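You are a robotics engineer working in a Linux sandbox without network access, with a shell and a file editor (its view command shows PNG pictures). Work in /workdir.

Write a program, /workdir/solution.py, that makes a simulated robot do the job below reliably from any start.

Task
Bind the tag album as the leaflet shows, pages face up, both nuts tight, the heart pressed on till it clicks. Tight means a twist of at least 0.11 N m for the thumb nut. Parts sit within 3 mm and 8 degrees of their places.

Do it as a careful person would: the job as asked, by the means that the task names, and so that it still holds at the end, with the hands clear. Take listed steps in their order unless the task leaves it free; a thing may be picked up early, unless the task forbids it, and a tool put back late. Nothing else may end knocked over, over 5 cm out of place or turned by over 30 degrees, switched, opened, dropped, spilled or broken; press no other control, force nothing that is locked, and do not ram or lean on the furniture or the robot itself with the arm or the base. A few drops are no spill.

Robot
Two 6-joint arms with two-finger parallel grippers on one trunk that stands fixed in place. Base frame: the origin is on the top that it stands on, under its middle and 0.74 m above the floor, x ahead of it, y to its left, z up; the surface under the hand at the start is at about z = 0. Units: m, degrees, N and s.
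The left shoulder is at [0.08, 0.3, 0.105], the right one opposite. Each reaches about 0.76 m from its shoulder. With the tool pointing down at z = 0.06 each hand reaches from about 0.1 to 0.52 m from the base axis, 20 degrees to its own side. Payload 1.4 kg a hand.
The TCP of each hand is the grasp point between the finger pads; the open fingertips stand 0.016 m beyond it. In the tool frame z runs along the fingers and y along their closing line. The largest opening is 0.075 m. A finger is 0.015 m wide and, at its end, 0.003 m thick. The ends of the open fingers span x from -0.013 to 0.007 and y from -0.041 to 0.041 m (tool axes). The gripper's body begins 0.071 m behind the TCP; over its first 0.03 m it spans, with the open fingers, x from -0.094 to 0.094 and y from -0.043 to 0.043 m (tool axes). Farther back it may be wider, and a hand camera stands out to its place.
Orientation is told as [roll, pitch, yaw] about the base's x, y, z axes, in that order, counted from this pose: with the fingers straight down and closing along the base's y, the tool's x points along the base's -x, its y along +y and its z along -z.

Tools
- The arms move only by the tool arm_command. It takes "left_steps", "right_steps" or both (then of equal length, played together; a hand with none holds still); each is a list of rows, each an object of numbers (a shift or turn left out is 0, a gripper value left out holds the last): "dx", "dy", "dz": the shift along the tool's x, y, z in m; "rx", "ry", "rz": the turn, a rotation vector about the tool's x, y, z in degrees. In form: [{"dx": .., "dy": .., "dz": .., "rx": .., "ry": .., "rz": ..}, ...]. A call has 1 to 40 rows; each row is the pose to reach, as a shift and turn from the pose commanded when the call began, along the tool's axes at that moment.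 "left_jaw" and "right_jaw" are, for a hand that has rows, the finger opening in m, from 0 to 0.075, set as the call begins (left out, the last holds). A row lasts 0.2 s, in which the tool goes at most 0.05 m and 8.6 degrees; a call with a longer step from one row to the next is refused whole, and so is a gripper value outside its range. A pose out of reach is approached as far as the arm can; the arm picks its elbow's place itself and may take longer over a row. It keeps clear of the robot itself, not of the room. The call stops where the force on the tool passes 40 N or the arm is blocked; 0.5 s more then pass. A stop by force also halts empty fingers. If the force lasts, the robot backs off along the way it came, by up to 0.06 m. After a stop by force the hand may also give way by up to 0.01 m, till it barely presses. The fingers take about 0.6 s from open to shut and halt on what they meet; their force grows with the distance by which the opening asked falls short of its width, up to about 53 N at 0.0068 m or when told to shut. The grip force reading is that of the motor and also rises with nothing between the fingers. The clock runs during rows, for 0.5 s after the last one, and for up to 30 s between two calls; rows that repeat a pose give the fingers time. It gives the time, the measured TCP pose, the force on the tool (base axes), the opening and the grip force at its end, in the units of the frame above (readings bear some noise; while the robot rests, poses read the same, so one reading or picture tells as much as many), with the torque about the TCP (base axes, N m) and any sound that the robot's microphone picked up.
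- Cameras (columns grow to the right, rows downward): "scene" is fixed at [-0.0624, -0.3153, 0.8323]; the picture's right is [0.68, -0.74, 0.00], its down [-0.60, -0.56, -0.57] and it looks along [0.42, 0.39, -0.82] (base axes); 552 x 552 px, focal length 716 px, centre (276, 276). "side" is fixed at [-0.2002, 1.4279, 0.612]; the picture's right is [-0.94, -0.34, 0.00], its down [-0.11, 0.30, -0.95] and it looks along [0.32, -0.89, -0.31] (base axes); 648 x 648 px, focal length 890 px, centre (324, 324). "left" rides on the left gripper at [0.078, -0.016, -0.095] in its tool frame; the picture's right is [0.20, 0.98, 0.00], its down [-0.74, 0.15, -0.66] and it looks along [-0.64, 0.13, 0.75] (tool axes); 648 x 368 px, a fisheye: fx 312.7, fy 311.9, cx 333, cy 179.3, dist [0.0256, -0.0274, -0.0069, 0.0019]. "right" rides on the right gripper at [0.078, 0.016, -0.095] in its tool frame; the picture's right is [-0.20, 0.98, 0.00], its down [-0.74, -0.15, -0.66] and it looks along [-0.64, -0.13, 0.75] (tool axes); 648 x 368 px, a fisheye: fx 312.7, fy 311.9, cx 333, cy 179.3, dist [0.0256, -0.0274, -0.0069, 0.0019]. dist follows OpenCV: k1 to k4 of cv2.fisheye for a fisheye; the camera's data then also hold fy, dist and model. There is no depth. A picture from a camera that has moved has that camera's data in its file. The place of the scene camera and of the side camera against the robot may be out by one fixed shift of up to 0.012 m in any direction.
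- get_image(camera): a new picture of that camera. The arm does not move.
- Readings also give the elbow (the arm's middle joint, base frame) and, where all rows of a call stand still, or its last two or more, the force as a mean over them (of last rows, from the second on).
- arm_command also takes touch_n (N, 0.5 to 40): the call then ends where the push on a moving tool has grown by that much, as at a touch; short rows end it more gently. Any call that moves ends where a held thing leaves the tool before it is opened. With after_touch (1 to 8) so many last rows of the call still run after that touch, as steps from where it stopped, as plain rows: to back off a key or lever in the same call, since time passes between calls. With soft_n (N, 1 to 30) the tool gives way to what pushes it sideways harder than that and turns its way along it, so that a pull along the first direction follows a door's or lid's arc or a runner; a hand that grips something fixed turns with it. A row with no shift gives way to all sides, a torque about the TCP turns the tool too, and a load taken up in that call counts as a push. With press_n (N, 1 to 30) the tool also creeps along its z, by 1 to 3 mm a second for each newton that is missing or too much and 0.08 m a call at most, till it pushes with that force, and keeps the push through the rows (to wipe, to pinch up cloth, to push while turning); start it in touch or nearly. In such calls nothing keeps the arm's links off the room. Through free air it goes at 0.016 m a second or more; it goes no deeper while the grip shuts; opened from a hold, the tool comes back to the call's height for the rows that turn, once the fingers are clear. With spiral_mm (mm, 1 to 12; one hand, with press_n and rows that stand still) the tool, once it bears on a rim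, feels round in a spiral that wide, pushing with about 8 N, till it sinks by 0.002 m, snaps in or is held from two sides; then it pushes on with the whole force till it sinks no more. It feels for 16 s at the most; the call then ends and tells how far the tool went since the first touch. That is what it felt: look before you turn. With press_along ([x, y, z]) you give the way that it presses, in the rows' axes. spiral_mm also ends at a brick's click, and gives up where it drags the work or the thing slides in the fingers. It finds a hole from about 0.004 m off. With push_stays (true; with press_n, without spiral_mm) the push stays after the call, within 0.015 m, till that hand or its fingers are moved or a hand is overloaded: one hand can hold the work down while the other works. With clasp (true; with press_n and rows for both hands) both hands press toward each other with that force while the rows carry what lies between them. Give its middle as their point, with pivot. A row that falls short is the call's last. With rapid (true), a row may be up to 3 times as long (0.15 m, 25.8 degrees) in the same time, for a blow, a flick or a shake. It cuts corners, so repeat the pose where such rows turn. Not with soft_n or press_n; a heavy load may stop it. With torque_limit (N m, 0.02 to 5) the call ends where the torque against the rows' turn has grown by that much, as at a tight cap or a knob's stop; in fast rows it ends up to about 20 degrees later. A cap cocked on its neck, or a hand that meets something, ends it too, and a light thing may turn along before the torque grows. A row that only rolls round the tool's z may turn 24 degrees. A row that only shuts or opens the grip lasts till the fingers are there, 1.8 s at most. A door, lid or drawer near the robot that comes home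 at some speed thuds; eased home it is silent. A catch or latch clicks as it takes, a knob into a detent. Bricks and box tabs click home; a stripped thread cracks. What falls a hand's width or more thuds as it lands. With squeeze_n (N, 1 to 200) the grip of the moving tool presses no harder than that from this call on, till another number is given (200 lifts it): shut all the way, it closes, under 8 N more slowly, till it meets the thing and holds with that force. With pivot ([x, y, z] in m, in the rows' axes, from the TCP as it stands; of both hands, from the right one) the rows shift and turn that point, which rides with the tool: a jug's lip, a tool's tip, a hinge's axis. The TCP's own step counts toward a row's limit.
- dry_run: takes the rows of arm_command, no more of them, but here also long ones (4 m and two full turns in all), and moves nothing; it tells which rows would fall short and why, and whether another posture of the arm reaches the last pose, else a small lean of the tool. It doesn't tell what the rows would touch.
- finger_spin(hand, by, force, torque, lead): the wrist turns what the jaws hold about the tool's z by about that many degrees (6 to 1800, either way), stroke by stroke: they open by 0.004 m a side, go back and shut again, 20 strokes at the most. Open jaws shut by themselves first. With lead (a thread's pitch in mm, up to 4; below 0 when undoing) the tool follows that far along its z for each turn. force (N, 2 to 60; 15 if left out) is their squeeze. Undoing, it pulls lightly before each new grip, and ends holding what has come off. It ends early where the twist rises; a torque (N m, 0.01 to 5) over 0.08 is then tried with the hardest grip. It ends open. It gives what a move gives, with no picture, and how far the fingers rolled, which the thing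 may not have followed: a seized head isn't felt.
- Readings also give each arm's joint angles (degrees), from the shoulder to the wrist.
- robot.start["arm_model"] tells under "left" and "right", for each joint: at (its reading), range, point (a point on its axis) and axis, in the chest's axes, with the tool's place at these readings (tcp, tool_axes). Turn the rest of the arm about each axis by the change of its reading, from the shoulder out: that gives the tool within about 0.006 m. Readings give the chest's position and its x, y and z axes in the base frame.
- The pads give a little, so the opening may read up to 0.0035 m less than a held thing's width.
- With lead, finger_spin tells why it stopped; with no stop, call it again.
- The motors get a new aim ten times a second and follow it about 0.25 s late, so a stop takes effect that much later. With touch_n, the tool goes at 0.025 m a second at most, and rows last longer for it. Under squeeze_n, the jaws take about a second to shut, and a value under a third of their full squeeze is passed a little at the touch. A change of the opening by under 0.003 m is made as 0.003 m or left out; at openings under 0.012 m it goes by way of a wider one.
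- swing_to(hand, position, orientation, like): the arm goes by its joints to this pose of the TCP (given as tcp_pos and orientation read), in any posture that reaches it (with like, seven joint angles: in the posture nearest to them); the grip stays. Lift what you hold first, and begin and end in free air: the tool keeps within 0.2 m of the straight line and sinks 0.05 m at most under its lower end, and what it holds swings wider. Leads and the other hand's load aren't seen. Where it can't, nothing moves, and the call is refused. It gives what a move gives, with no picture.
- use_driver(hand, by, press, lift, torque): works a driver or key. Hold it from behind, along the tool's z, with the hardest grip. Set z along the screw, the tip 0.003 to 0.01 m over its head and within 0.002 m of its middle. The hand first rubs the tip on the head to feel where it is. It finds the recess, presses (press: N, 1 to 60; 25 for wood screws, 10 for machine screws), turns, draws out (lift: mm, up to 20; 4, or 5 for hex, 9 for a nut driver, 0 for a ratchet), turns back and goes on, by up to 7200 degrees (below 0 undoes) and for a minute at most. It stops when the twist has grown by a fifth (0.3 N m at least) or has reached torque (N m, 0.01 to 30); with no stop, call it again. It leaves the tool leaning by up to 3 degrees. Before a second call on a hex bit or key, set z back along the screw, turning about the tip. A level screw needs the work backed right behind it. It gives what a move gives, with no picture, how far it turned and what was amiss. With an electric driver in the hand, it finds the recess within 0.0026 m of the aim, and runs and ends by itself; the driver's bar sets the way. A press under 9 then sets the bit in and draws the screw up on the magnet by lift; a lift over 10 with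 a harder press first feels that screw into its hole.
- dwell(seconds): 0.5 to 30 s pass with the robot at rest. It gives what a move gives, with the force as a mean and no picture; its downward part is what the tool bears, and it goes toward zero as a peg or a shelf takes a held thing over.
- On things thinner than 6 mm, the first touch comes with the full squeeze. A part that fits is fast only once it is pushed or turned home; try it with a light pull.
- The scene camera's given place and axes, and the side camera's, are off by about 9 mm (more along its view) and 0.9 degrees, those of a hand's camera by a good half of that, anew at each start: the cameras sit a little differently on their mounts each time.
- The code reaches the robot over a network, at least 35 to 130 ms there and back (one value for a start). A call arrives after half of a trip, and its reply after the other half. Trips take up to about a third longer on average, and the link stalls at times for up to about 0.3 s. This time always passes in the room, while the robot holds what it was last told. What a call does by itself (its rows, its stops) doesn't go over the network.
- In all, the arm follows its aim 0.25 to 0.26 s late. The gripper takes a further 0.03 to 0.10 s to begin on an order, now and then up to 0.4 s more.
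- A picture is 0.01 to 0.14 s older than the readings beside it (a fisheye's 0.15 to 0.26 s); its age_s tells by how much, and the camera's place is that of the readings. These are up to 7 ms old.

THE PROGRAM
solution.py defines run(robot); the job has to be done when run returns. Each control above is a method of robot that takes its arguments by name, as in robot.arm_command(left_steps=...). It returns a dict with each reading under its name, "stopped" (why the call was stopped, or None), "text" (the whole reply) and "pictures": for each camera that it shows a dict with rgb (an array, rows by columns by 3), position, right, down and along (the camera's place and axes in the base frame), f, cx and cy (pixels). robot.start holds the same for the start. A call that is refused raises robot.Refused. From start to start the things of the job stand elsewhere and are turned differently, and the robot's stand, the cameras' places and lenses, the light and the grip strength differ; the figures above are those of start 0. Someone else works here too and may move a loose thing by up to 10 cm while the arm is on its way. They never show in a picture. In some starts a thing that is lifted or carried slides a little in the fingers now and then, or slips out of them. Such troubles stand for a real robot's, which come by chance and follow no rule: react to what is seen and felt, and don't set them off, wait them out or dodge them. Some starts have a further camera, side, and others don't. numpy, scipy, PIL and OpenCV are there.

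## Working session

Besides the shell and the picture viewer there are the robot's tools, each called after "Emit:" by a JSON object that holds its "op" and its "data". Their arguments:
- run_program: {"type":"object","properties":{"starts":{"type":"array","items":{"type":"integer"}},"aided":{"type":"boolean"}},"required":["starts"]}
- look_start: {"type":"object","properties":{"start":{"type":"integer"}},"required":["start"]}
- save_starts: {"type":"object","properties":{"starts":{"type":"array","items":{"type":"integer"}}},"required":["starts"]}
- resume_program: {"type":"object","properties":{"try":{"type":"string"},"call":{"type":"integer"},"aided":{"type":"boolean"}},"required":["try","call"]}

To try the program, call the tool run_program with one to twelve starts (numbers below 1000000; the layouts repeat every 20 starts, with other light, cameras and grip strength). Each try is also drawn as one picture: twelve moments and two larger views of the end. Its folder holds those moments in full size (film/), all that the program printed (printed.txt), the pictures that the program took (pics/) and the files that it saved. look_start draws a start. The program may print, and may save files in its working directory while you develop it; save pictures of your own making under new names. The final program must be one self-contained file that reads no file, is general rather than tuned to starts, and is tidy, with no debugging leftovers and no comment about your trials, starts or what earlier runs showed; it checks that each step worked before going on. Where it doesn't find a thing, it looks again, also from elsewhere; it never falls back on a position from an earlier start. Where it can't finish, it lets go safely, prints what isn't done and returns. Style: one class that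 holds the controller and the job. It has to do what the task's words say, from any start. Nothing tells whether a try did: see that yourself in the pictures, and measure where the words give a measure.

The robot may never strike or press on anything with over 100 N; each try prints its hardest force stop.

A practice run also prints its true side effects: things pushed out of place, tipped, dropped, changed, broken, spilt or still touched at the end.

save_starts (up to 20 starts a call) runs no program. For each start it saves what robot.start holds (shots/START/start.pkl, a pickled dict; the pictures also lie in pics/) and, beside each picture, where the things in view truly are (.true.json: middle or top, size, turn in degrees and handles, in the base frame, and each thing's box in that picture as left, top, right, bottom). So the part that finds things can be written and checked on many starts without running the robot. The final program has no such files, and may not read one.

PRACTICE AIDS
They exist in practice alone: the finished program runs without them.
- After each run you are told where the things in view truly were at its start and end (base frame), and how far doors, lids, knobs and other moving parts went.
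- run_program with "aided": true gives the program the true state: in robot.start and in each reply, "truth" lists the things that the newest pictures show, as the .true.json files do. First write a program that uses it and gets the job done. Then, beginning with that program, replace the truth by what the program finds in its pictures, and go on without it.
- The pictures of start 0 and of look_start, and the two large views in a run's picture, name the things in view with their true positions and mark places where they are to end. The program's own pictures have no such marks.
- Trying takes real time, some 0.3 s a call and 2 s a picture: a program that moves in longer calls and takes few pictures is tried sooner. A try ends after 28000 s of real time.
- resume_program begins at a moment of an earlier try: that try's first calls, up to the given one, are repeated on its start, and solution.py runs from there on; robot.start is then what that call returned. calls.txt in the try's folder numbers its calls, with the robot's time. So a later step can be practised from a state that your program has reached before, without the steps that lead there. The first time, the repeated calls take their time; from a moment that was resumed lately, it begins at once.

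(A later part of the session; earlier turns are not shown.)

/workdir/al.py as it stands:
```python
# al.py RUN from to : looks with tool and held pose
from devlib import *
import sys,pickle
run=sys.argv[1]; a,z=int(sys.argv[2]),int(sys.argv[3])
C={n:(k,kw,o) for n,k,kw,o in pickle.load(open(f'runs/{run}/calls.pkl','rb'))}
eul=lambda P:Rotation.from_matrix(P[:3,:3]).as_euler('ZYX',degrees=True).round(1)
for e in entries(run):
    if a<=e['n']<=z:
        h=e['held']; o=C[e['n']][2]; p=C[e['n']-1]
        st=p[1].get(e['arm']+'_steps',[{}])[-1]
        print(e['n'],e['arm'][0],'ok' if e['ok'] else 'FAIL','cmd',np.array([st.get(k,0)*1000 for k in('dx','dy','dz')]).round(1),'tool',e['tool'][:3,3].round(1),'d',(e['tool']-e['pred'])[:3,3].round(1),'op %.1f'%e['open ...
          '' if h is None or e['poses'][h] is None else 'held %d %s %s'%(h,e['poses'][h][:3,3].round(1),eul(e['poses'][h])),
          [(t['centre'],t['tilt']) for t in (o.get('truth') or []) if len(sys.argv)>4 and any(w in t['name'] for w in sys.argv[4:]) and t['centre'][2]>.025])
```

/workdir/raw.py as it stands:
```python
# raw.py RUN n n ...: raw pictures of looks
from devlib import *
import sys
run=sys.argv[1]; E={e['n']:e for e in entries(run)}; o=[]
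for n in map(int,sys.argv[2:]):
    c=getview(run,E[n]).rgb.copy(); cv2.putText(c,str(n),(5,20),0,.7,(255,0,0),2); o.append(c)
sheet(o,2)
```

```bash
cd /workdir; cut -c1-130 runs/039_start10/printed.txt | grep -v "^TAKE\|^SHOVE\|no way\|out of reach" | sed -n 5,66p; echo; cut -c1-130 runs/039_start12/printed.txt | grep -v "^TAKE" | sed -n 1,72p
```

```text
== spine strip call 12 t 44
DROP 24 spine strip 15 20 [-15.83  -8.12  65.56]
Setback: dropped on purpose [24].
  search 26 spine strip (array([-24.78, -21.51,   5.88]), -16, 11)
  search 29 spine strip (array([-25.01, -21.61,   6.17]), -17, 12)
  dips 4
== green page call 66 t 187
DROP 79 green page 11 18 [-16.53  14.88  64.65]
Setback: dropped on purpose [79].
  search 81 green page (array([10.38, 70.75,  5.77]), 10, 11)
  search 83 green page (array([10.42, 70.74,  5.67]), 10, 11)
Setback: the green page is not in the fingers [92].
  search 95 green page (array([17.81, 71.13,  4.32]), 10, 7)
  search 97 green page (array([17.87, 71.05,  4.34]), 10, 7)
  held: opening 55.2 grip [ 0.1 -0.6 14.8] [-91.   1.   0.]
== spine strip call 132 t 360
DROP 145 spine strip 9 20 [-33.63 -86.62  64.02]
Setback: dropped on purpose [145].
  search 147 spine strip (array([ -33.41, -101.9 ,    8.  ]), -53, 0)
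  search 149 spine strip (array([ -32.19, -101.19,    4.25]), -53, 2)
  held: opening 15.2 grip [-0.3  2.3 12.8] [90. -1. -0.]
== blue page call 178 t 479
DROP 190 blue page 12 18 [-34.37   6.06  65.66]
Setback: dropped on purpose [190].
  search 192 blue page (array([-46.93,  55.05,  13.27]), -9, 12)
  search 194 blue page (array([-47.  ,  55.28,  13.31]), -9, 12)
  dips 3
== spine strip call 228 t 597
DROP 241 spine strip 10 20 [-20.28 -94.74  64.73]
Setback: dropped on purpose [241].
  search 243 spine strip (array([ -17.5 , -113.23,    6.56]), -45, 9)
  search 245 spine strip (array([ -17.08, -113.14,    5.54]), -45, 7)
  dips 2
== pink page call 269 t 698
DROP 282 pink page 8 21 [53.43 76.23 48.22]
Setback: dropped on purpose [282].
  search 285 pink page (array([ 70.41, 127.14,   5.17]), 1, 5)
  search 287 pink page (array([ 70.4 , 127.28,   5.13]), 1, 5)
== spine strip call 309 t 806
DROP 322 spine strip 15 23 [ -8.27 -47.17  68.72]
Setback: dropped on purpose [322].
  search 324 spine strip (array([ -3.73, -77.12,   2.29]), -22, 2)
  search 326 spine strip (array([ -3.98, -76.78,   2.45]), -22, 1)
== front cover call 352 t 911
DROP 364 front cover 9 20 [ 36.05 -57.03  58.41]
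Setback: dropped on purpose [364].
  search 367 front cover (array([  54.3 , -103.22,    6.43]), -1, 6)
  search 369 front cover (array([  54.29, -103.09,    6.49]), -1, 6)
== thumb nut call 393 t 1012
  search 396 thumb nut (array([ 56.95, -35.72,  11.98]), 0, 0)
  search 399 thumb nut (array([141.2 ,  39.75,   0.  ]), 0, 0)
LAYBY 417 thumb nut [ 45. -85.   0.] 0.0
   [419 arm_command] stopped in row 4 (left hand): the force on the tool changed by as much as was asked; the commanded pose now l
DROP 434 thumb nut 28 46 [-28.44  23.83  71.4 ]
Setback: dropped on purpose [434].
  search 436 thumb nut (array([ 52.46, -38.31,  11.98]), 0, 0)
  search 439 thumb nut (array([ 53.68, -50.23,  12.  ]), 0, 0)
  search 451 thumb nut (array([ 65.21, -42.33,  12.05]), 0, 0)
Setback: the thumb nut is not where it was seen [451].
  search 455 thumb nut (array([ 55.12, -48.77,  12.67]), 0, 13)
  search 467 thumb nut (array([ 63.09, -43.56,  12.15]), 0, 0)
Setback: the thumb nut is not where it was seen [467].

  search 5 thumb nut (array([  35.32, -148.68,    0.  ]), 0, 0)
  search 5 thumb nut (array([ 82.4 , -50.68,   0.  ]), 0, 0)
  search 5 heart (array([ 12.05, 101.94,   5.33]), -87, 0)
== spine strip call 10 t 36
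DROP 23 spine strip 10 20 [-38.94 -33.65  65.77]
Setback: dropped on purpose [23].
  search 25 spine strip (array([-48.64, -47.77,   5.6 ]), 44, 0)
  search 27 spine strip (array([-48.44, -47.99,   5.04]), 44, 1)
Setback: the spine strip is not in the fingers [40].
  search 43 spine strip (array([-51.48, -49.3 ,   5.86]), 41, 2)
  search 46 spine strip (array([-51.21, -50.04,   5.51]), 41, 1)
Setback: the spine strip is not in the fingers [61].
  search 64 spine strip (array([-56.26, -54.11,   6.5 ]), 40, 3)
  search 67 spine strip (array([-55.9 , -54.28,   5.69]), 40, 3)
== green page call 91 t 266
DROP 103 green page 5 18 [ 12.89 110.61  48.75]
Setback: dropped on purpose [103].
  search 106 green page (array([ 10.24, 167.08,   7.78]), -1, 7)
  search 108 green page (array([ 10.26, 167.05,   7.52]), -1, 7)
  dips 2
== spine strip call 136 t 377
DROP 148 spine strip 6 20 [ -53.25 -100.09   41.97]
Setback: dropped on purpose [148].
  search 151 spine strip (array([ -60.74, -124.11,    8.  ]), 72, 0)
  search 154 spine strip (array([ -60.78, -124.19,    8.  ]), 72, 0)
  dips 4
== blue page call 189 t 519
DROP 217 blue page 4 18 [-73.36 109.79  40.92]
Setback: dropped on purpose [217].
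  search 220 blue page (array([-85.33, 181.97,   8.  ]), 0, 0)
  search 222 blue page (array([-85.47, 182.1 ,   8.  ]), 0, 0)
== spine strip call 254 t 621
DROP 268 spine strip 11 20 [-27.86 -50.72  64.16]
Setback: dropped on purpose [268].
  search 270 spine strip (array([-28.82, -60.24,  15.04]), 28, 18)
  search 272 spine strip (array([-28.71, -59.97,  15.26]), 27, 20)
  held: opening 15.3 grip [ -0.6 -16.9  15.5] [ 90. -11.  -3.]
  dips 4
== pink page call 335 t 805
DROP 348 pink page 13 22 [15.   16.97 65.65]
Setback: dropped on purpose [348].
  search 350 pink page (array([38.5 , 61.95,  7.49]), -4, 15)
  search 352 pink page (array([38.18, 61.9 ,  7.81]), -4, 15)
   [362 arm_command] stopped in row 3 (left hand): the held thing left the tool; the commanded pose is now the measured one | left
Setback: the left arm was stopped: stopped in row 3 (left hand): the held thing left the tool; the commanded pose is now the measu
  search 365 pink page (array([37.88, 61.71,  8.07]), -4, 15)
  search 367 pink page (array([37.81, 61.71,  8.11]), -4, 15)
  dips 3
== spine strip call 404 t 987
DROP 419 spine strip 18 23 [-14.41 -11.03  66.47]
Setback: dropped on purpose [419].
  search 421 spine strip (array([ 18.53, -36.07,  -0.  ]), -3, 0)
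  search 423 spine strip (array([ 18.47, -36.03,   0.  ]), -3, 0)
  dips 2
== front cover call 453 t 1108
DROP 465 front cover 8 20 [ 36.19 -91.03  49.17]
Setback: dropped on purpose [465].
  search 468 front cover (array([  54.5 , -123.14,    8.75]), 0, 8)
  search 471 front cover (array([  55.6 , -122.79,    7.64]), 0, 8)
== thumb nut call 500 t 1234
  search 503 thumb nut (array([ 75.15, -60.25,  11.98]), 0, 0)
  search 506 thumb nut (array([ 75.47, -50.73,  12.26]), 0, 9)
Setback: the thumb nut is not where it was seen [506].
  search 508 thumb nut (array([ 77.5 , -46.99,  12.57]), 0, 9)
  search 515 thumb nut (array([ 85.61, -45.49,  12.01]), 0, 0)
Setback: the thumb nut is not where it was seen [515].
  search 518 thumb nut (array([  35.17, -149.14,    0.  ]), 0, 0)
  search 521 thumb nut (array([ 75.63, -58.47,  11.99]), 0, 0)
  search 530 thumb nut (array([ 87.29, -46.58,  11.97]), 0, 0)
Setback: the thumb nut is not where it was seen [530].
  search 533 thumb nut (array([  35.14, -148.95,    0.  ]), 0, 0)
  search 536 thumb nut (array([ 75.53, -58.48,  11.98]), 0, 0)
```

```bash
cd /workdir; python al.py 039_start11 156 190 page back | cut -c1-260; python raw.py 039_start11 156 160 162 165 167 188
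```

```text
156 l ok cmd [40.1 35.8 -0.2] tool [-64.8  74.2 125.7] d [-0.2 -0.4  0.2] op 75.0  [([0.329, 0.182, 0.026], 11), ([0.338, 0.12, 0.029], 0)]
160 l ok cmd [-24.5 -19.2  70.8] tool [-48.3  46.3  55.7] d [0.  0.4 0. ] op 72.0  [([0.329, 0.182, 0.026], 11), ([0.338, 0.12, 0.029], 0)]
162 l ok cmd [ 3.1 -0.4 24.8] tool [-47.   44.4  30.3] d [-0.1  0.1  0.2] op 72.0  [([0.329, 0.182, 0.026], 11), ([0.338, 0.12, 0.029], 0)]
165 l ok cmd [ -4.2   1.8 -23.2] tool [-48.4  44.5  52.6] d [-0.2 -0.8  0.3] op 60.8 held 10 [-46.8  62.9  34.2] [ -9.5  -3.5 -10.1] [([0.331, 0.124, 0.04], 6), ([0.325, 0.183, 0.047], 11), ([0.329, 0.124, 0.048], 6)]
167 l ok cmd [-64.2  24.6  -2.5] tool [-31.8 -22.5  64.9] d [-0.2 -0.4  0.1] op 60.8 held 10 [-34.5  -1.1  50.3] [0.5 0.  0.2] [([0.353, 0.064, 0.045], 12), ([0.338, 0.119, 0.064], 0), ([0.352, 0.062, 0.053], 12)]
169 l ok cmd [ 0.5 -0.1 10.4] tool [-32.1 -22.5  55.5] d [-0.1 -0.4 -0.2] op 60.8 held 10 [-34.6  -1.2  40.7] [-0.  -0.2 -0.3] [([0.352, 0.063, 0.038], 9), ([0.338, 0.12, 0.054], 1), ([0.351, 0.062, 0.046], 9)]
171 l ok cmd [ 0.8 -0.1  0.4] tool [-32.3 -22.1  54.6] d [ 0.2  0.8 -0.1] op 60.8 held 10 [-34.9  -0.8  39.9] [ 0.1 -0.2 -0.3] [([0.352, 0.063, 0.037], 8), ([0.338, 0.12, 0.053], 0), ([0.351, 0.062, 0.045], 8)]
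173 l ok cmd [-0.  -0.2  0.1] tool [-31.9 -22.1  54.3] d [-0.5 -0.8  0.2] op 60.8 held 10 [-34.4  -0.7  39.7] [-0.1 -0.1 -0. ] [([0.352, 0.063, 0.037], 8), ([0.338, 0.12, 0.053], 0), ([0.352, 0.062, 0.045], 8)]
175 l ok cmd [0.8 0.  0.1] tool [-32.3 -21.8  54.6] d [ 0.  -0.1 -0. ] op 60.8 held 10 [-34.9  -0.3  40. ] [-0.   0.2  0.2] [([0.352, 0.064, 0.037], 8), ([0.338, 0.12, 0.053], 0), ([0.351, 0.063, 0.045], 8)]
177 l ok cmd [0.1 0.  7.4] tool [-32.2 -21.5  47.7] d [ 0.1 -0.1  0. ] op 60.8 held 10 [-34.7  -0.2  32.9] [-0.1 -0.3 -0.3] [([0.352, 0.063, 0.033], 4), ([0.338, 0.12, 0.046], 0), ([0.351, 0.063, 0.041], 4)]
179 l ok cmd [ 0.  -0.1  7.9] tool [-31.9 -21.2  40.3] d [-0.2 -0.2 -0.1] op 60.8 held 10 [-34.5   0.2  25.5] [-0.   0.  -0.2] [([0.352, 0.063, 0.029], 2), ([0.338, 0.121, 0.039], 0), ([0.351, 0.063, 0.037], 2)]
181 l ok cmd [-0.1  0.3 10.4] tool [-30.9 -19.5  35. ] d [0.1 1.4 0.3] op 60.8 held 10 [-33.3   2.1  19.7] [ 0.5 -1.4 -3. ] [([0.349, 0.066, 0.029], 8), ([0.339, 0.122, 0.033], 3), ([0.349, 0.067, 0.038], 8)]
183 l ok cmd [-2.1 -0.   0.4] tool [-29.9 -20.3  35.2] d [0.5 0.4 0.2] op 60.8 held 10 [-32.3   2.   20.6] [ 0.1 -0.8 -1.7] [([0.349, 0.066, 0.029], 7), ([0.34, 0.122, 0.034], 2), ([0.349, 0.067, 0.038], 7)]
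185 l ok cmd [-0.7 -0.5 -0. ] tool [-29.7 -21.2  35.5] d [ 0.1 -0.3 -0. ] op 60.8 held 10 [-32.1   1.5  21.5] [ 0.1 -1.  -0.2] [([0.349, 0.066, 0.028], 6), ([0.34, 0.122, 0.035], 1), ([0.349, 0.067, 0.037], 6)]
188 l ok cmd [  6.2   1.9 -41.7] tool [-30.3 -20.8  71.1] d [-0.  -0.8 -0.3] op 67.9  [([0.351, 0.066, 0.027], 3), ([0.341, 0.122, 0.031], 11), ([0.35, 0.066, 0.036], 3)]
```

View /workdir/v/a.png

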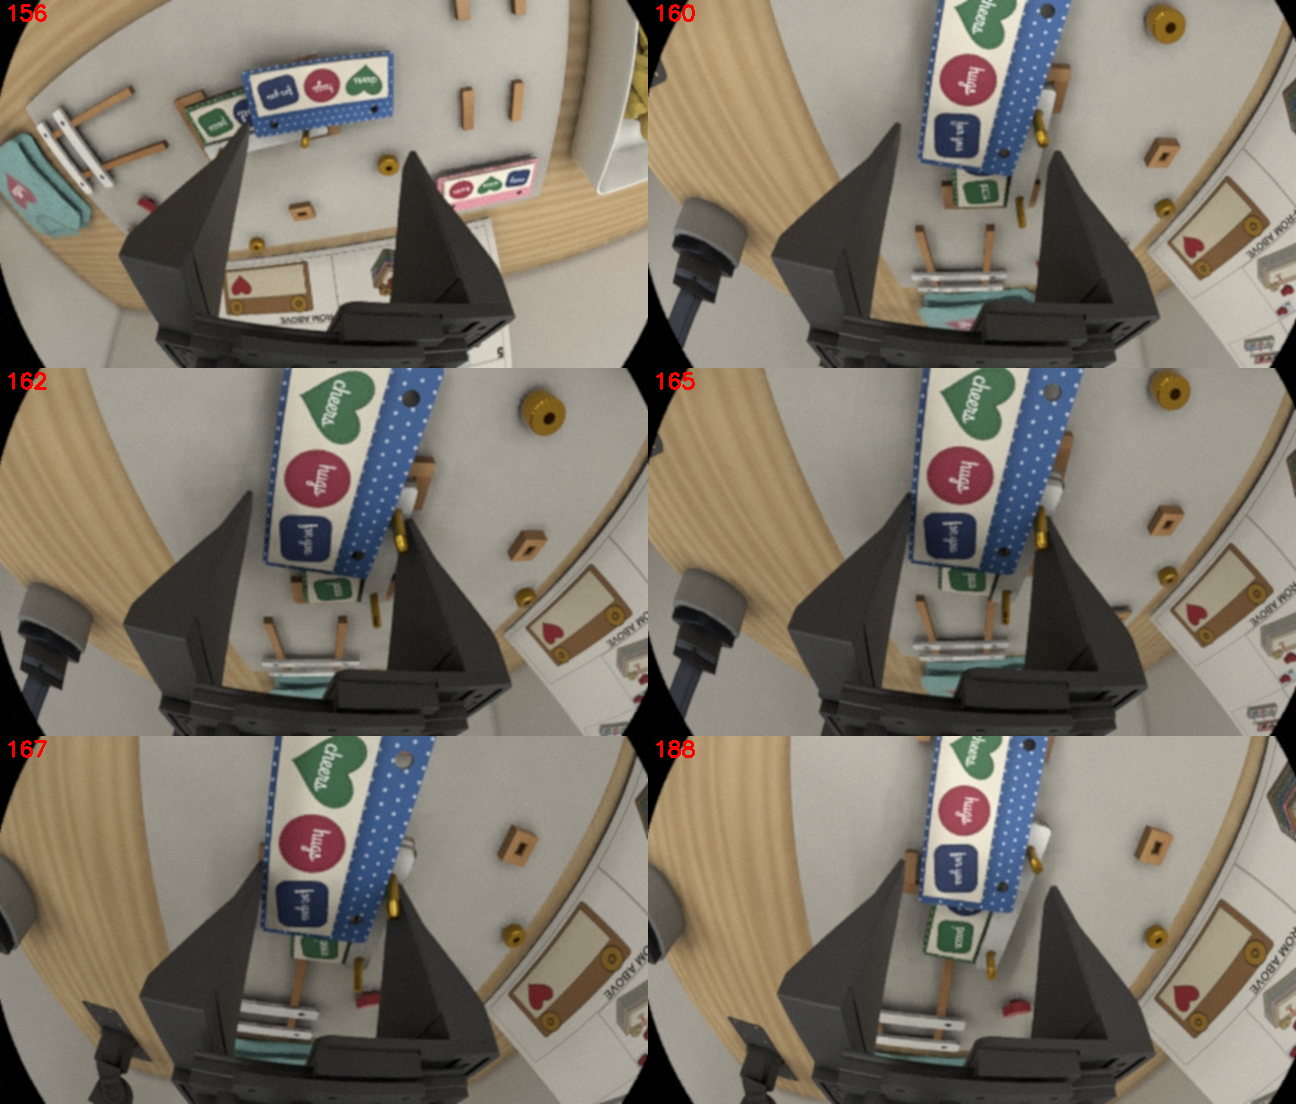

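```bash
cd /workdir; ls; wc -l src/*.py; cat mk.sh; cat src/a_geometry.py src/b_kit.py
```

```text
__pycache__
al.py
ba.py
ba2.py
ba3.py
cal.pkl
dbg.py
devlib.py
ed.py
ex1.py
ex10.py
ex11.py
ex12.py
ex13.py
ex2.py
ex3.py
ex4.py
ex5.py
ex6.py
ex7.py
ex8.py
ex9.py
fing.pkl
fing2.pkl
g.json
kin.py
lib.py
lw.py
mk.sh
mont.py
mv.py
nutlog.py
pics
raw.py
rp.py
rs.py
rs2.py
runs
sb.py
sb2.py
sh.py
shots
show.py
show2.py
slides.py
solution.py
src
src_v1
src_v2
src_v3
st.sh
st2.sh
start0
t1.py
t10.py
t11.py
t12.py
t2.py
t3.py
t4.py
t5.py
t6.py
t7.py
t8.py
t9.py
tk.py
ts.py
u1.py
u10.py
u11.py
u12.py
u2.py
u3.py
u4.py
u5.py
u6.py
u7.py
u8.py
u9.py
v
vis0.py
   72 src/a_geometry.py
  123 src/b_kit.py
  348 src/c_vision.py
   68 src/d_arm.py
  922 src/e_job.py
    4 src/f_run.py
 1537 total
#!/bin/bash
# mk.sh [extra]: builds solution.py
cd /workdir
if [ -z "$1" ]; then cat src/[a-z]_*.py > solution.py; else cat src/[a-z]_*.py dbg.py "$@" > solution.py; fi
python -m py_compile solution.py && wc -l solution.py
"""Binds the tag album.

Lengths are in mm. Poses are 4 x 4 matrices in the kit board's frame, whose
origin is the middle of its top, unless a name says otherwise. Every picture of
a hand camera is matched with a drawn model of the kit. That tells where the
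hand truly is, where the parts lie and how a held part sits in the fingers.
"""
from itertools import groupby, islice, product
from types import SimpleNamespace as Record

import cv2
import numpy as np
from numpy.linalg import inv, norm
from scipy.optimize import linprog
from scipy.spatial.transform import Rotation

# ------------------------------------------------------------------ geometry

DOWN = np.diag([-1., 1., -1., 1.])  # the tool with its fingers straight down


def twist(step):
    """The pose that has this shift and rotation vector."""
    pose = np.eye(4)
    pose[:3, :3] = cv2.Rodrigues(np.array(step[3:], float))[0]
    pose[:3, 3] = step[:3]
    return pose


def untwist(pose):
    return np.r_[pose[:3, 3], Rotation.from_matrix(pose[:3, :3]).as_rotvec()]


def frame(x=0., y=0., z=0., yaw=0., pitch=0., roll=0.):
    pose = np.eye(4)
    pose[:3, :3] = Rotation.from_euler('ZYX', [yaw, pitch, roll], degrees=True).as_matrix()
    pose[:3, 3] = x, y, z
    return pose


def apply(pose, points):
    return np.asarray(points) @ pose[:3, :3].T + pose[:3, 3]


def nudge(pose, step):
    """The pose shifted and turned about its own origin, along the outer axes."""
    moved = twist(step) @ pose
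    moved[:3, 3] = pose[:3, 3] + step[:3]
    return moved


def gap(pose, goal):
    """The step that nudges the pose to the goal."""
    return np.r_[goal[:3, 3] - pose[:3, 3], untwist(goal @ inv(pose))[3:]]


def raised(pose, height):
    return frame(z=height) @ pose


def heading(pose):
    return np.degrees(np.arctan2(pose[1, 0], pose[0, 0]))


def tilt(pose):
    return np.degrees(np.arccos(np.clip(abs(pose[2, 2]), 0, 1)))


def sigma(shift, rise, lean, turn):
    """Uncertainty of a pose: sideways and up in mm, in tilt and in heading in degrees."""
    return np.r_[shift, shift, rise, np.radians([lean, lean, turn])]


# ------------------------------------------------------------------- the kit

GREY, DESK, WOOD, KRAFT = (175, 177, 173), (190, 165, 120), (180, 140, 100), (165, 128, 88)
CREAM, WHITE, DARK, BRASS = (228, 228, 218), (222, 225, 228), (45, 42, 42), (150, 112, 28)
ROSE, NAVY, LEAF, RED = (165, 65, 95), (58, 72, 122), (70, 128, 92), (165, 50, 65)
PAGES = dict(  # colour and tags, in the leaflet's order
    green=((80, 148, 102), (('heart', ROSE), ('disc', NAVY), ('card', LEAF))),
    blue=((75, 118, 185), (('heart', LEAF), ('disc', ROSE), ('card', NAVY))),
    pink=((232, 165, 188), (('card', NAVY), ('heart', LEAF), ('disc', ROSE))))
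NEST = frame(-35)
SEAT = 8.  # height of the rails and bars on which the flat parts wait
STRIP_SEATS = [frame(-65, -115 - 46 * k, SEAT, 90) for k in range(4)]
SHEET_SEATS = [frame(x, y, SEAT) for x, y in ((5, 200), (-95, 200), (100, 200), (95, -195))]
SHEET, STRIP, COVER_LABEL = 3., 4., 5.8  # thicknesses
POSTS = np.array([[19., 40., 0.], [19., -40., 0.]])
POST_TOP = 37.2
LEDGE = 30.  # where the thread ends on the posts; holes that are off centre catch there
STACK_TOP = 30.5  # where the nuts bear on the front cover
SLOT = (-8.5, -30.9)
NUT_HEIGHT = 12.
HEART_HEIGHT, PEG = 9., 5.
HEART_REST = frame(z=5.3, pitch=26)  # a loose heart leans on its peg and its lobes


def line(start, end, count):
    return np.linspace(start, end, count, endpoint=False)


def arc(x, y, radius, start, end, count):
    angle = np.radians(line(start, end, count))
    return np.c_[x + radius * np.cos(angle), y + radius * np.sin(angle)]


def lift(outline, z):
    return np.c_[outline, np.full(len(outline), z)]


def put(outline, x, y, yaw=0):
    return apply(frame(x, y, 0, yaw), lift(outline, 0))[:, :2]


def disc(radius, count=16):
    return arc(0, 0, radius, 0, 360, count)


def box(length, width, corner=0, step=3.2):
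    sides = []
    for k, (a, b) in enumerate([(length / 2, width / 2), (width / 2, length / 2)] * 2):
        side = line((a, corner - b), (a, b - corner), max(2, round(2 * (b - corner) / step)))
        if corner:
            side = np.vstack([side, arc(a - corner, b - corner, corner, 0, 90, 3)])
        sides.append(put(side, 0, 0, 90 * k))
    return np.vstack(sides)


def heart(x, y, radius, tip):
    """Two round lobes at (x, +-y), and their tangents to a tip on the -x side."""
    start = -np.degrees(np.arcsin(y / radius))
    end = 360 + np.degrees(np.arctan2(-y, -tip - x) - np.arccos(radius / np.hypot(x + tip, y)))
    half = np.vstack([arc(x, y, radius, start, end, 11), np.linspace(arc(x, y, radius, end, end, 1)[0], (-tip, 0), 8)])
    return np.vstack([half, half[-2:0:-1] * [1, -1]])


def prism(outline, low, high, colour, marks=(), weight=.7, shade=.62, shiny=False):
    """An upright prism with flat marks on its top. The weight says how far its edges are trusted."""
    return Record(outline=outline, low=low, high=high, colour=np.array(colour, float),
                  marks=marks, weight=weight, shade=shade, shiny=shiny)


def holes(x):
    return [(put(disc(3.5), x, y), DARK) for y in POSTS[:, 1]]


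def sheet_shape(colour, label_height, marks, pierced=True):
    return [prism(box(56, 112, 3), 0, SHEET, colour, holes(POSTS[0, 0]) if pierced else (), .5),
            prism(put(box(33, 100), -8.5, 0), SHEET, SHEET + label_height, CREAM, marks)]


def tag_marks(tags):
    outlines = dict(disc=disc(13.55, 28), card=box(24.1, 28.15, 5.8), heart=heart(5, 7.27, 7.53, 12.6))
    return [(put(outlines[kind], -8.45, y, yaw), colour)
            for (kind, colour), y, yaw in zip(tags, (32, 0, -32), (-6, 1, 8))]


def board_shape():
    return [prism(box(300, 560, step=8), -11, 0, GREY, weight=.5)]


def fittings_shape():
    rails = [put(box(7.8, 170), x, -184) for x in (-33, -97)]
    bars = [put(box(39.3, 10), seat[0, 3] - 2, seat[1, 3] + y) for seat, y in product(SHEET_SEATS, (24, -24))]
    socket = prism(put(box(20.5, 24), 90, 0), 0, 8.4, WOOD, [(put(box(6.2, 9.6), 90, 0), DARK)], .5)
    return [prism(outline, 0, SEAT, WOOD, weight=.5) for outline in rails + bars] + [socket]


def nest_shape():
    ends = [put(box(73.1, 7.8), 0, y) for y in (60.55, -60.55)]
    sides = [put(box(7.8, 22.5), x, y) for x, y in product((32.65, -32.65), (45.4, -45.4))]
    return [prism(wall, 0, 5.8, WOOD, weight=.5) for wall in ends + sides]


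def posts_shape():
    """In short lengths, so that the parts on them are drawn in between."""
    levels = np.linspace(SHEET, POST_TOP - 1.8, 12)
    lengths = [(2.92, low, high) for low, high in zip(levels, levels[1:])] + [(2.35, POST_TOP - .5, POST_TOP - .2)]
    return [prism(put(disc(radius, 20), x, y), low, high, BRASS, shade=.9)
            for (x, y, _), (radius, low, high) in product(POSTS, lengths)]


def strip_shape():
    return [prism(box(16.15, 112, 3), 0, STRIP, WHITE, holes(0))]


def nut_shape():
    return [prism(disc(10.05, 28), 3, NUT_HEIGHT - .6, BRASS, weight=1, shade=.95, shiny=True),
            prism(disc(9.05, 28), NUT_HEIGHT - .6, NUT_HEIGHT, np.multiply(BRASS, .8), [(disc(3.07), DARK)], 1.2, 1.25, True)]


def heart_shape():
    return [prism(box(4, 7), -PEG, 0, np.multiply(RED, .6), weight=0),
            prism(heart(4.9, 6.94, 7.23, 12), 0, HEART_HEIGHT, RED, weight=1, shiny=True)]
```

```bash
cd /workdir; cat src/c_vision.py
```

```text
# -------------------------------------------------------------------- vision

HIDDEN = 1  # face number of what the robot covers in a picture
CAMERA_SIGMA = sigma(12, 12, 3, 3)
GAMMA = 2.

# Three ridges of a finger at eight depths: x, and y outward from the pad.
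FINGER_DEPTHS = np.array([16, 14, 6, -4, -12, -30, -48, -58.])
FINGER_RIDGES = np.array([
    [[5.5, 5.8, 5.5, 5.3, 5.7, 5.5, 5.2, 4.3], [2.1, 2.8, 4.5, 6.3, 7.6, 15.4, 23.2, 25.7]],
    [[4.6, 3.8, 3.9, 4.1, 4.9, 6.7, 8, 9], [0, 0, 0, .2, .9, 2, 3.6, 4]],
    [[-1.4, -6.9, -14.1, -23.3, -31, -45.4, -52.4, -56], [0, 0, 0, .4, 1, 1.7, 1, 0]]])


def fingers(opening):
    """Points in the tool's frame, indexed by finger, ridge and depth."""
    return np.array([[np.c_[x, side * (opening / 2 + y), FINGER_DEPTHS] for x, y in FINGER_RIDGES]
                     for side in (-1, 1)])


def make_view(picture):
    """A picture with its colours balanced, its lens, and its camera's pose as read (base frame)."""
    image = picture['rgb'].astype(np.float32)
    soft = cv2.GaussianBlur(image, (0, 0), 2)
    light = soft.mean(2)
    colourful = np.ptp(soft, axis=2) / (light + 1)
    bright = light >= np.median(light)
    neutral = bright & (colourful <= np.median(colourful[bright]))
    image *= (GREY / np.maximum(np.median(soft[neutral], 0), 1)).astype(np.float32)

    soft = cv2.GaussianBlur(image, (0, 0), 1.2)
    dark = ((soft.max(2) < 85) & (np.ptp(soft, axis=2) < np.minimum(28, 6 + .4 * soft.max(2)))).astype(np.uint8)
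    dark = cv2.morphologyEx(dark, cv2.MORPH_CLOSE, np.ones((5, 5)))
    dark = cv2.morphologyEx(dark, cv2.MORPH_OPEN, np.ones((3, 3)))
    _, labels, stats, _ = cv2.connectedComponentsWithStats(dark)
    dark = (stats[labels, cv2.CC_STAT_AREA] > 1500) & (labels > 0)

    pose = np.eye(4)
    pose[:3, :3] = Rotation.from_matrix(np.c_[picture['right'], picture['down'], picture['along']]).as_matrix()
    pose[:3, 3] = np.array(picture['position']) * 1000
    return Record(image=cv2.GaussianBlur(image, (0, 0), .7), size=light.shape, dark=dark, pose=pose,
                  focal=np.array([picture['f'], picture.get('fy', picture['f'])]),
                  centre=np.array([picture['cx'], picture['cy']]), fisheye=picture.get('dist'))


def overhead(x, y, length, width, step):
    """A view from far above on a patch of the board, with step mm to a pixel."""
    size = (int(width / step) | 1, int(length / step) | 1)
    return Record(size=size, hidden=np.zeros(size, bool), focal=np.full(2, 1e6 / step), fisheye=None,
                  centre=np.array(size[::-1]) // 2, pose=frame(x, y, 1e6, roll=180))


def bulge(view, angle):
    square = np.minimum(angle, 1.3) ** 2
    return 1 + square * np.polyval(view.fisheye[::-1], square)


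def project(view, points):
    """Pixels of points given in the camera's frame."""
    if view.fisheye is None:
        scale = 1 / np.maximum(points[:, 2], 10)
    else:
        radius = np.hypot(points[:, 0], points[:, 1]) + 1e-9
        angle = np.arctan2(radius, points[:, 2])
        scale = angle * bulge(view, angle) / radius
    return view.centre + view.focal * points[:, :2] * scale[:, None]


def ground(view, pixels, height):
    """Where the rays of these pixels meet a level plane."""
    flat = (pixels - view.centre) / view.focal
    depth = np.ones(len(flat))
    if view.fisheye is not None:
        angle = radius = norm(flat, axis=1) + 1e-9
        for _ in range(8):
            angle = radius / bulge(view, angle)
        depth = radius / np.tan(angle)
    rays = np.c_[flat, depth] @ view.pose[:3, :3].T
    return view.pose[:3, 3] + rays * ((height - view.pose[2, 3]) / rays[:, 2:])


def fill(canvas, pixels, value):
    corners = np.round(np.clip(pixels, -4000, 4000) * 16).astype(np.int32)
    cv2.fillPoly(canvas, [corners], int(value), cv2.LINE_8, 4)


def draw(view, things, traced=(), shift=np.eye(4)):
    """Draws the things, lowest first, as a map of numbered faces.

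    The traced things are drawn shifted, and their edges are listed as rows:
    the place before the shift, the direction, the face and a weight.
    """
    faces = np.zeros(view.size, np.int32)
    colours, owners, heights, shiny, edges = [DESK, DARK], [None, None], [-11, 0], [True, False], [np.zeros((0, 8))]
    blocks = [(thing, block) for thing in things for block in thing.shape]
    for thing, block in sorted(blocks, key=lambda b: b[0].pose[2, 3] + b[1].high):
        trace = any(thing is other for other in traced)
        seen = inv(view.pose) @ (shift @ thing.pose if trace else thing.pose)

        def paint(pixels, colour):
            fill(faces, pixels, len(colours))
            colours.append(colour)
            owners.append(thing)
            shiny.append(block.shiny)
            heights.append(apply(thing.pose, lift(block.outline, block.high))[:, 2].max())
            return len(colours) - 1

        def note(start, end, face, weight):
            if trace:
                edges.append(np.c_[apply(thing.pose, (start + end) / 2), (end - start) @ thing.pose[:3, :3].T,
                                   np.full(len(start), face), np.ones(len(start)) * weight])

        top, foot = lift(block.outline, block.high), lift(block.outline, block.low)
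        top_pixels, foot_pixels = project(view, apply(seen, top)), project(view, apply(seen, foot))
        after = np.roll(np.arange(len(top)), -1)
        facing = np.cross(inv(seen)[:3, 3] - top, top[after] - top)[:, 2] > 0
        for first in np.flatnonzero(facing & ~np.roll(facing, 1)):
            run = (first + np.arange(np.argmin(np.roll(facing, -first)) + 1)) % len(top)
            side = paint(np.vstack([top_pixels[run], foot_pixels[run[::-1]]]), block.colour * block.shade)
            note(foot[run[:-1]], foot[run[1:]], side, .3 * block.weight)
            note(foot[run[[0]]], top[run[[0]]], side, block.weight)
            note(foot[run[[-1]]], top[run[[-1]]], side, block.weight)
        note(top, top[after], paint(top_pixels, block.colour), block.weight * np.where(facing, .6, 1))
        for outline, colour in block.marks:
            mark = lift(outline, block.high)
            note(mark, np.roll(mark, -1, 0), paint(project(view, apply(seen, mark)), colour), 1)
    faces[view.hidden] = HIDDEN
    return Record(faces=faces, colours=np.array(colours, float), owners=owners,
                  heights=np.array(heights), shiny=np.array(shiny), edges=np.vstack(edges))


def pick(table, pixels, outside):
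    column, row = np.round(pixels).astype(int).T
    inside = (column >= 2) & (column < table.shape[1] - 2) & (row >= 2) & (row < table.shape[0] - 2)
    return np.where(inside, table[row * inside, column * inside], outside)


def normals(view, points, directions):
    """Unit normals, in the picture, of short edges in the camera's frame, and the edges' lengths."""
    span = project(view, points + directions / 2) - project(view, points - directions / 2)
    length = norm(span, axis=1) + 1e-9
    return span[:, ::-1] * [1, -1] / length[:, None], length


def seek_edges(image, pixels, normal, change, reach):
    """Seeks each expected change of colour along its normal. Gives the pixels and their certainty.

    Where gloss or shadow upsets the brightness, the change of tint alone may tell the edge.
    """
    steps = np.arange(-reach - 1, reach + 1.01, .5)
    profile = 0
    for aside in (-1.2, 0, 1.2):
        start = pixels + aside * normal[:, ::-1] * [-1, 1]
        where = (start[:, None] + steps[:, None] * normal[:, None]).astype(np.float32)
        profile += cv2.remap(image, where, None, cv2.INTER_CUBIC, borderMode=cv2.BORDER_REPLICATE) / 3
    if reach <= 3:  # blur spreads light, not grey values: bright things would seem too large
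        level = profile.mean(1, keepdims=True) + 10
        profile = level * (np.maximum(profile + 10, 0) / level) ** GAMMA / GAMMA
    steps, each, found = steps[2:-2], np.arange(len(pixels)), []
    tint = change - change.mean(1, keepdims=True)
    for sought, noise, trust in ((change, 4, 1), (.4 * tint, 1.2, .85 * (norm(tint, axis=1) > 50))):
        size = norm(sought, axis=1) + 1e-9
        slope = np.einsum('nsc,nc->ns', profile[:, 2:] - profile[:, :-2], sought / size[:, None])
        middle = slope[:, 1:-1]
        peaks = (middle >= slope[:, 2:]) & (middle > slope[:, :-2])
        score = peaks * np.minimum(middle, .3 * size[:, None]) * np.exp(-.75 * (steps / reach) ** 2)
        best = score.argmax(1)
        before, peak, after = (slope[each, best + k] for k in range(3))
        offset = steps[best] + np.clip(.25 * (before - after) / np.minimum(before - 2 * peak + after, -1e-6), -1, 1)
        clear = np.clip((peak / noise - 1) / 5, 0, 1) * np.clip(peak / (.15 * size), 0, 1)
        found.append((offset, trust * (score.max(1) > 0) * clear))
    offset, certainty = np.where(found[0][1] >= found[1][1], *found)
    return pixels + offset[:, None] * normal, certainty


def solve(view, seen, points, pixels, normal, weight, spread, scale, step, rounds=4):
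    """The step of the points' frame, seen from the camera, that brings them onto their edges."""
    for _ in range(rounds):
        moved = apply(twist(step), points)
        before = apply(seen, moved)
        shown = project(view, before)
        miss = ((shown - pixels) * normal).sum(1)
        pull = np.stack([((project(view, before + .01 * axis) - shown) * normal).sum(1) * 100
                         for axis in seen[:3, :3].T], 1)
        slope = np.c_[pull, np.cross(moved - step[:3], pull)]
        trust = weight ** 2 / (1 + (miss / scale) ** 2) / scale ** 2
        change = -np.linalg.solve(slope.T @ (slope * trust[:, None]) + np.diag(spread ** -2),
                                  slope.T @ (trust * miss) + step / spread ** 2)
        step = untwist(nudge(twist(step), change))
    return step, miss


def fit(view, things, traced, pivot, spread, reaches):
    """Shifts the traced things, as one, onto their edges in the picture.

    Gives the shift and, for each of them, how much of its edges agrees and how much is visible.
    """
    step = np.zeros(6)
    for reach in reaches:
        shift = pivot @ twist(step) @ inv(pivot)
        drawing = draw(view, things, traced, shift)
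        points, directions, face, weight = np.split(drawing.edges, [3, 6, 7], 1)
        seen = inv(view.pose) @ shift
        pixels = project(view, apply(seen, points))
        normal, length = normals(view, apply(seen, points), directions @ seen[:3, :3].T)
        far_a, a, b, far_b = (pick(drawing.faces, pixels + k * normal, HIDDEN) for k in (-2.8, -1.6, 1.6, 2.8))
        change = drawing.colours[b] - drawing.colours[a]
        weight = weight[:, 0] * np.sqrt(np.minimum(length / 4, 1)) * np.where((a == far_a) & (b == far_b), 1, .4)
        use = ((a == face[:, 0]) != (b == face[:, 0])) & (norm(change, axis=1) > 25) & (weight > 0)
        use &= (np.c_[far_a, a, b, far_b] != HIDDEN).all(1)
        if use.sum() < 6:
            return np.eye(4), np.zeros(len(traced)), np.zeros(len(traced))
        found, certainty = seek_edges(view.image, pixels[use], normal[use], change[use], reach)
        step, miss = solve(view, inv(view.pose) @ pivot, apply(inv(pivot), points[use]), found, normal[use],
                           weight[use] * certainty, spread, reach / 4, step)
    owned = np.array([[drawing.owners[int(number)] is thing for number in face[use, 0]] for thing in traced])
    agree = weight[use] * certainty * (abs(miss) < 1)
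    mirrored = drawing.shiny[a[use]] & drawing.shiny[b[use]]  # brass may match its own reflections or the desk
    return pivot @ twist(step) @ inv(pivot), owned @ agree, owned @ np.where(mirrored, agree, weight[use])


def hue_miss(view, things, thing):
    """How far the picture's colours, brightness aside, are from those of a thing in its place."""
    drawing = draw(view, things)
    mine = np.array([owner is thing for owner in drawing.owners])[drawing.faces]
    seen, meant = (colours / (colours.sum(1, keepdims=True) + 20)
                   for colours in (view.image[mine], drawing.colours[drawing.faces[mine]]))
    return np.median(norm(seen - meant, axis=1)) if mine.any() else 1.


def contrasts(image, blur):
    """Brightness and two colour differences, for matching patches."""
    red, green, blue = cv2.split(cv2.GaussianBlur(image.astype(np.float32), (0, 0), blur))
    return np.dstack([(red + green + blue) / 3, red - green, red - blue])


def fit_patches(view, things, reach=40, half=15):
    """A rough shift of all things onto the picture, from matching patches of their drawing."""
    drawing = draw(view, things)
    expected = contrasts(drawing.colours[drawing.faces], 1.3)
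    image = np.pad(contrasts(view.image, 1), ((reach, reach), (reach, reach), (0, 0)), mode='edge')
    free = cv2.erode((~view.hidden).astype(np.uint8), np.ones((2 * half + 5,) * 2), borderValue=0)
    corners = free * sum(cv2.cornerMinEigenVal(layer, 2 * half - 7) for layer in cv2.split(expected))
    pairs = []
    while len(pairs) < 50 and corners.max() > 5:
        _, _, _, (x, y) = cv2.minMaxLoc(corners)
        cv2.circle(corners, (x, y), 18, 0, -1)
        scores = cv2.matchTemplate(image[y - half:y + half + 2 * reach + 1, x - half:x + half + 2 * reach + 1],
                                   expected[y - half:y + half + 1, x - half:x + half + 1], cv2.TM_CCOEFF_NORMED)
        _, score, _, (u, v) = cv2.minMaxLoc(scores)
        if score > .55:
            pairs.append((x, y, x + u - reach, y + v - reach))
    if len(pairs) < 4:
        return np.eye(4)
    drawn, found = np.split(np.array(pairs, float), 2, 1)
    points = apply(inv(view.pose), ground(view, drawn, SEAT + 2))

    def match(chosen, weight, scale, step):
        twice = np.repeat(chosen, 2)
        return solve(view, np.eye(4), points[twice], found[twice], np.tile(np.eye(2), (len(chosen), 1)),
                     np.full(len(twice), weight), CAMERA_SIGMA, scale, step)[0]

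    def support(step):
        return (1 / (16 + norm(project(view, apply(twist(step), points)) - found, axis=1) ** 2)).sum()

    random = np.random.default_rng(0)
    guesses = [match(random.choice(len(points), 3, replace=False), 30., 60, np.zeros(6)) for _ in range(30)]
    return view.pose @ twist(match(np.arange(len(points)), 1., 2.5, max(guesses, key=support))) @ inv(view.pose)


def spot(view, shape, rest, headings, others, area, count=5):
    """The likeliest poses of a shape that lies, like rest, anywhere in an overhead area."""
    height = rest[2, 3] + shape[-1].high - 2
    grid = np.indices(area.size)[::-1].reshape(2, -1).T
    pixels = project(view, apply(inv(view.pose), ground(area, grid, height)))
    covered = cv2.dilate((draw(view, others).faces > 0).astype(np.uint8), np.ones((3, 3)))
    free = pick(covered, pixels, 1).reshape(area.size) == 0
    if not free.any():
        return []
    image = cv2.remap(view.image, pixels.astype(np.float32).reshape(*area.size, 2), None, cv2.INTER_LINEAR)
    image[~free] = np.median(image[free], 0)
    image = contrasts(image, 1)
    image += np.random.default_rng(0).normal(0, 6, image.shape).astype(np.float32)  # blank places match nothing
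    best, turned = np.full(area.size, -1, np.float32), np.zeros(area.size)
    for yaw in headings:
        pose = frame(yaw=yaw) @ rest
        extent = 2 * np.max([abs(apply(pose, lift(b.outline, b.high))).max(0) for b in shape], 0) + 14
        drawing = draw(overhead(0, 0, *extent[:2], 1e6 / area.focal[0]), [Record(shape=shape, pose=pose)])
        drawing.colours[0] = GREY
        pattern = contrasts(drawing.colours[drawing.faces], 1)
        margin = [(side // 2, side // 2) for side in pattern.shape]
        score = cv2.matchTemplate(np.pad(image, margin[:2] + [(0, 0)], mode='edge'), pattern, cv2.TM_CCOEFF_NORMED)
        turned[score > best] = yaw
        best = np.maximum(best, score)
    poses = []
    while len(poses) < count and best.max() > .3:
        _, _, _, (u, v) = cv2.minMaxLoc(best)
        cv2.circle(best, (u, v), 6, -1, -1)
        poses.append(frame(*ground(area, np.array([[u, v]]), 0)[0, :2], 0, turned[v, u]) @ rest)
    return poses


def draw_fingers(view, ridges):
    """A map of what the fingers cover, from their ridges in the camera's frame."""
    shadow = np.zeros(view.size, np.uint8)
    for finger, k in product(ridges, range(len(FINGER_DEPTHS) - 1)):
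        hull = cv2.convexHull(project(view, finger[:, k:k + 2].reshape(-1, 3)).astype(np.float32))
        fill(shadow, hull[:, 0], 1)
    return shadow


def hide_hand(view, mount, opening):
    """Marks as hidden the fingers, and whatever is dark below their roots or at the rim of the lens."""
    ridges = apply(inv(mount), fingers(opening))
    row, column = np.indices(view.size)
    body = row > project(view, ridges[:, 0, -2])[:, 1].min()
    rim = np.hypot(column - view.centre[0], row - view.centre[1]) > view.focal[0]
    view.hidden = cv2.dilate(draw_fingers(view, ridges) | (view.dark & (body | rim)), np.ones((7, 7))) > 0


def fit_fingers(view, mount, opening):
    """The camera's true pose on the tool, from the fingers' outline, and the share that agrees."""
    ridges = apply(inv(mount), fingers(opening))
    shares = np.linspace(.1, .9, 5)[:, None, None, None, None]
    along = np.diff(ridges, axis=2)
    tips = np.roll(ridges[:, :, :1], 1, 1) - ridges[:, :, :1]
    points = np.vstack([(ridges[:, :, :-1] + shares * along).reshape(-1, 3),
                        (ridges[:, :, :1] + shares[1::2] * tips).reshape(-1, 3)])
    directions = np.vstack([along.reshape(-1, 3)] * 5 + [tips.reshape(-1, 3)] * 2) / 5
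    outline = cv2.GaussianBlur(np.where(view.dark, 40, 170).astype(np.float32), (0, 0), 1.5)
    step, share = np.zeros(6), 0.
    for reach in (28, 20, 12, 6, 4, 2.5, 2):
        seen = twist(step)
        shadow = draw_fingers(view, apply(seen, ridges))
        pixels = project(view, apply(seen, points))
        normal, length = normals(view, apply(seen, points), directions @ seen[:3, :3].T)
        a, b = (pick(shadow, pixels + k * normal, 0) for k in (-1.3, 1.3))
        normal[b > a] *= -1
        use = (a != b) & (pixels[:, 1] < .8 * view.size[0])
        image = np.dstack([outline] * 3) if reach > 6 else view.image
        found, certainty = seek_edges(image, pixels[use], normal[use], np.full((use.sum(), 3), 130.), reach)
        step, miss = solve(view, np.eye(4), points[use], found, normal[use],
                           certainty * np.sqrt(np.minimum(length[use] / 16, .25)),
                           sigma(3, 7, .35, .35), reach / 4, step)
        share = np.mean(certainty * (abs(miss) < 1))
    return mount @ inv(twist(step)), share
```

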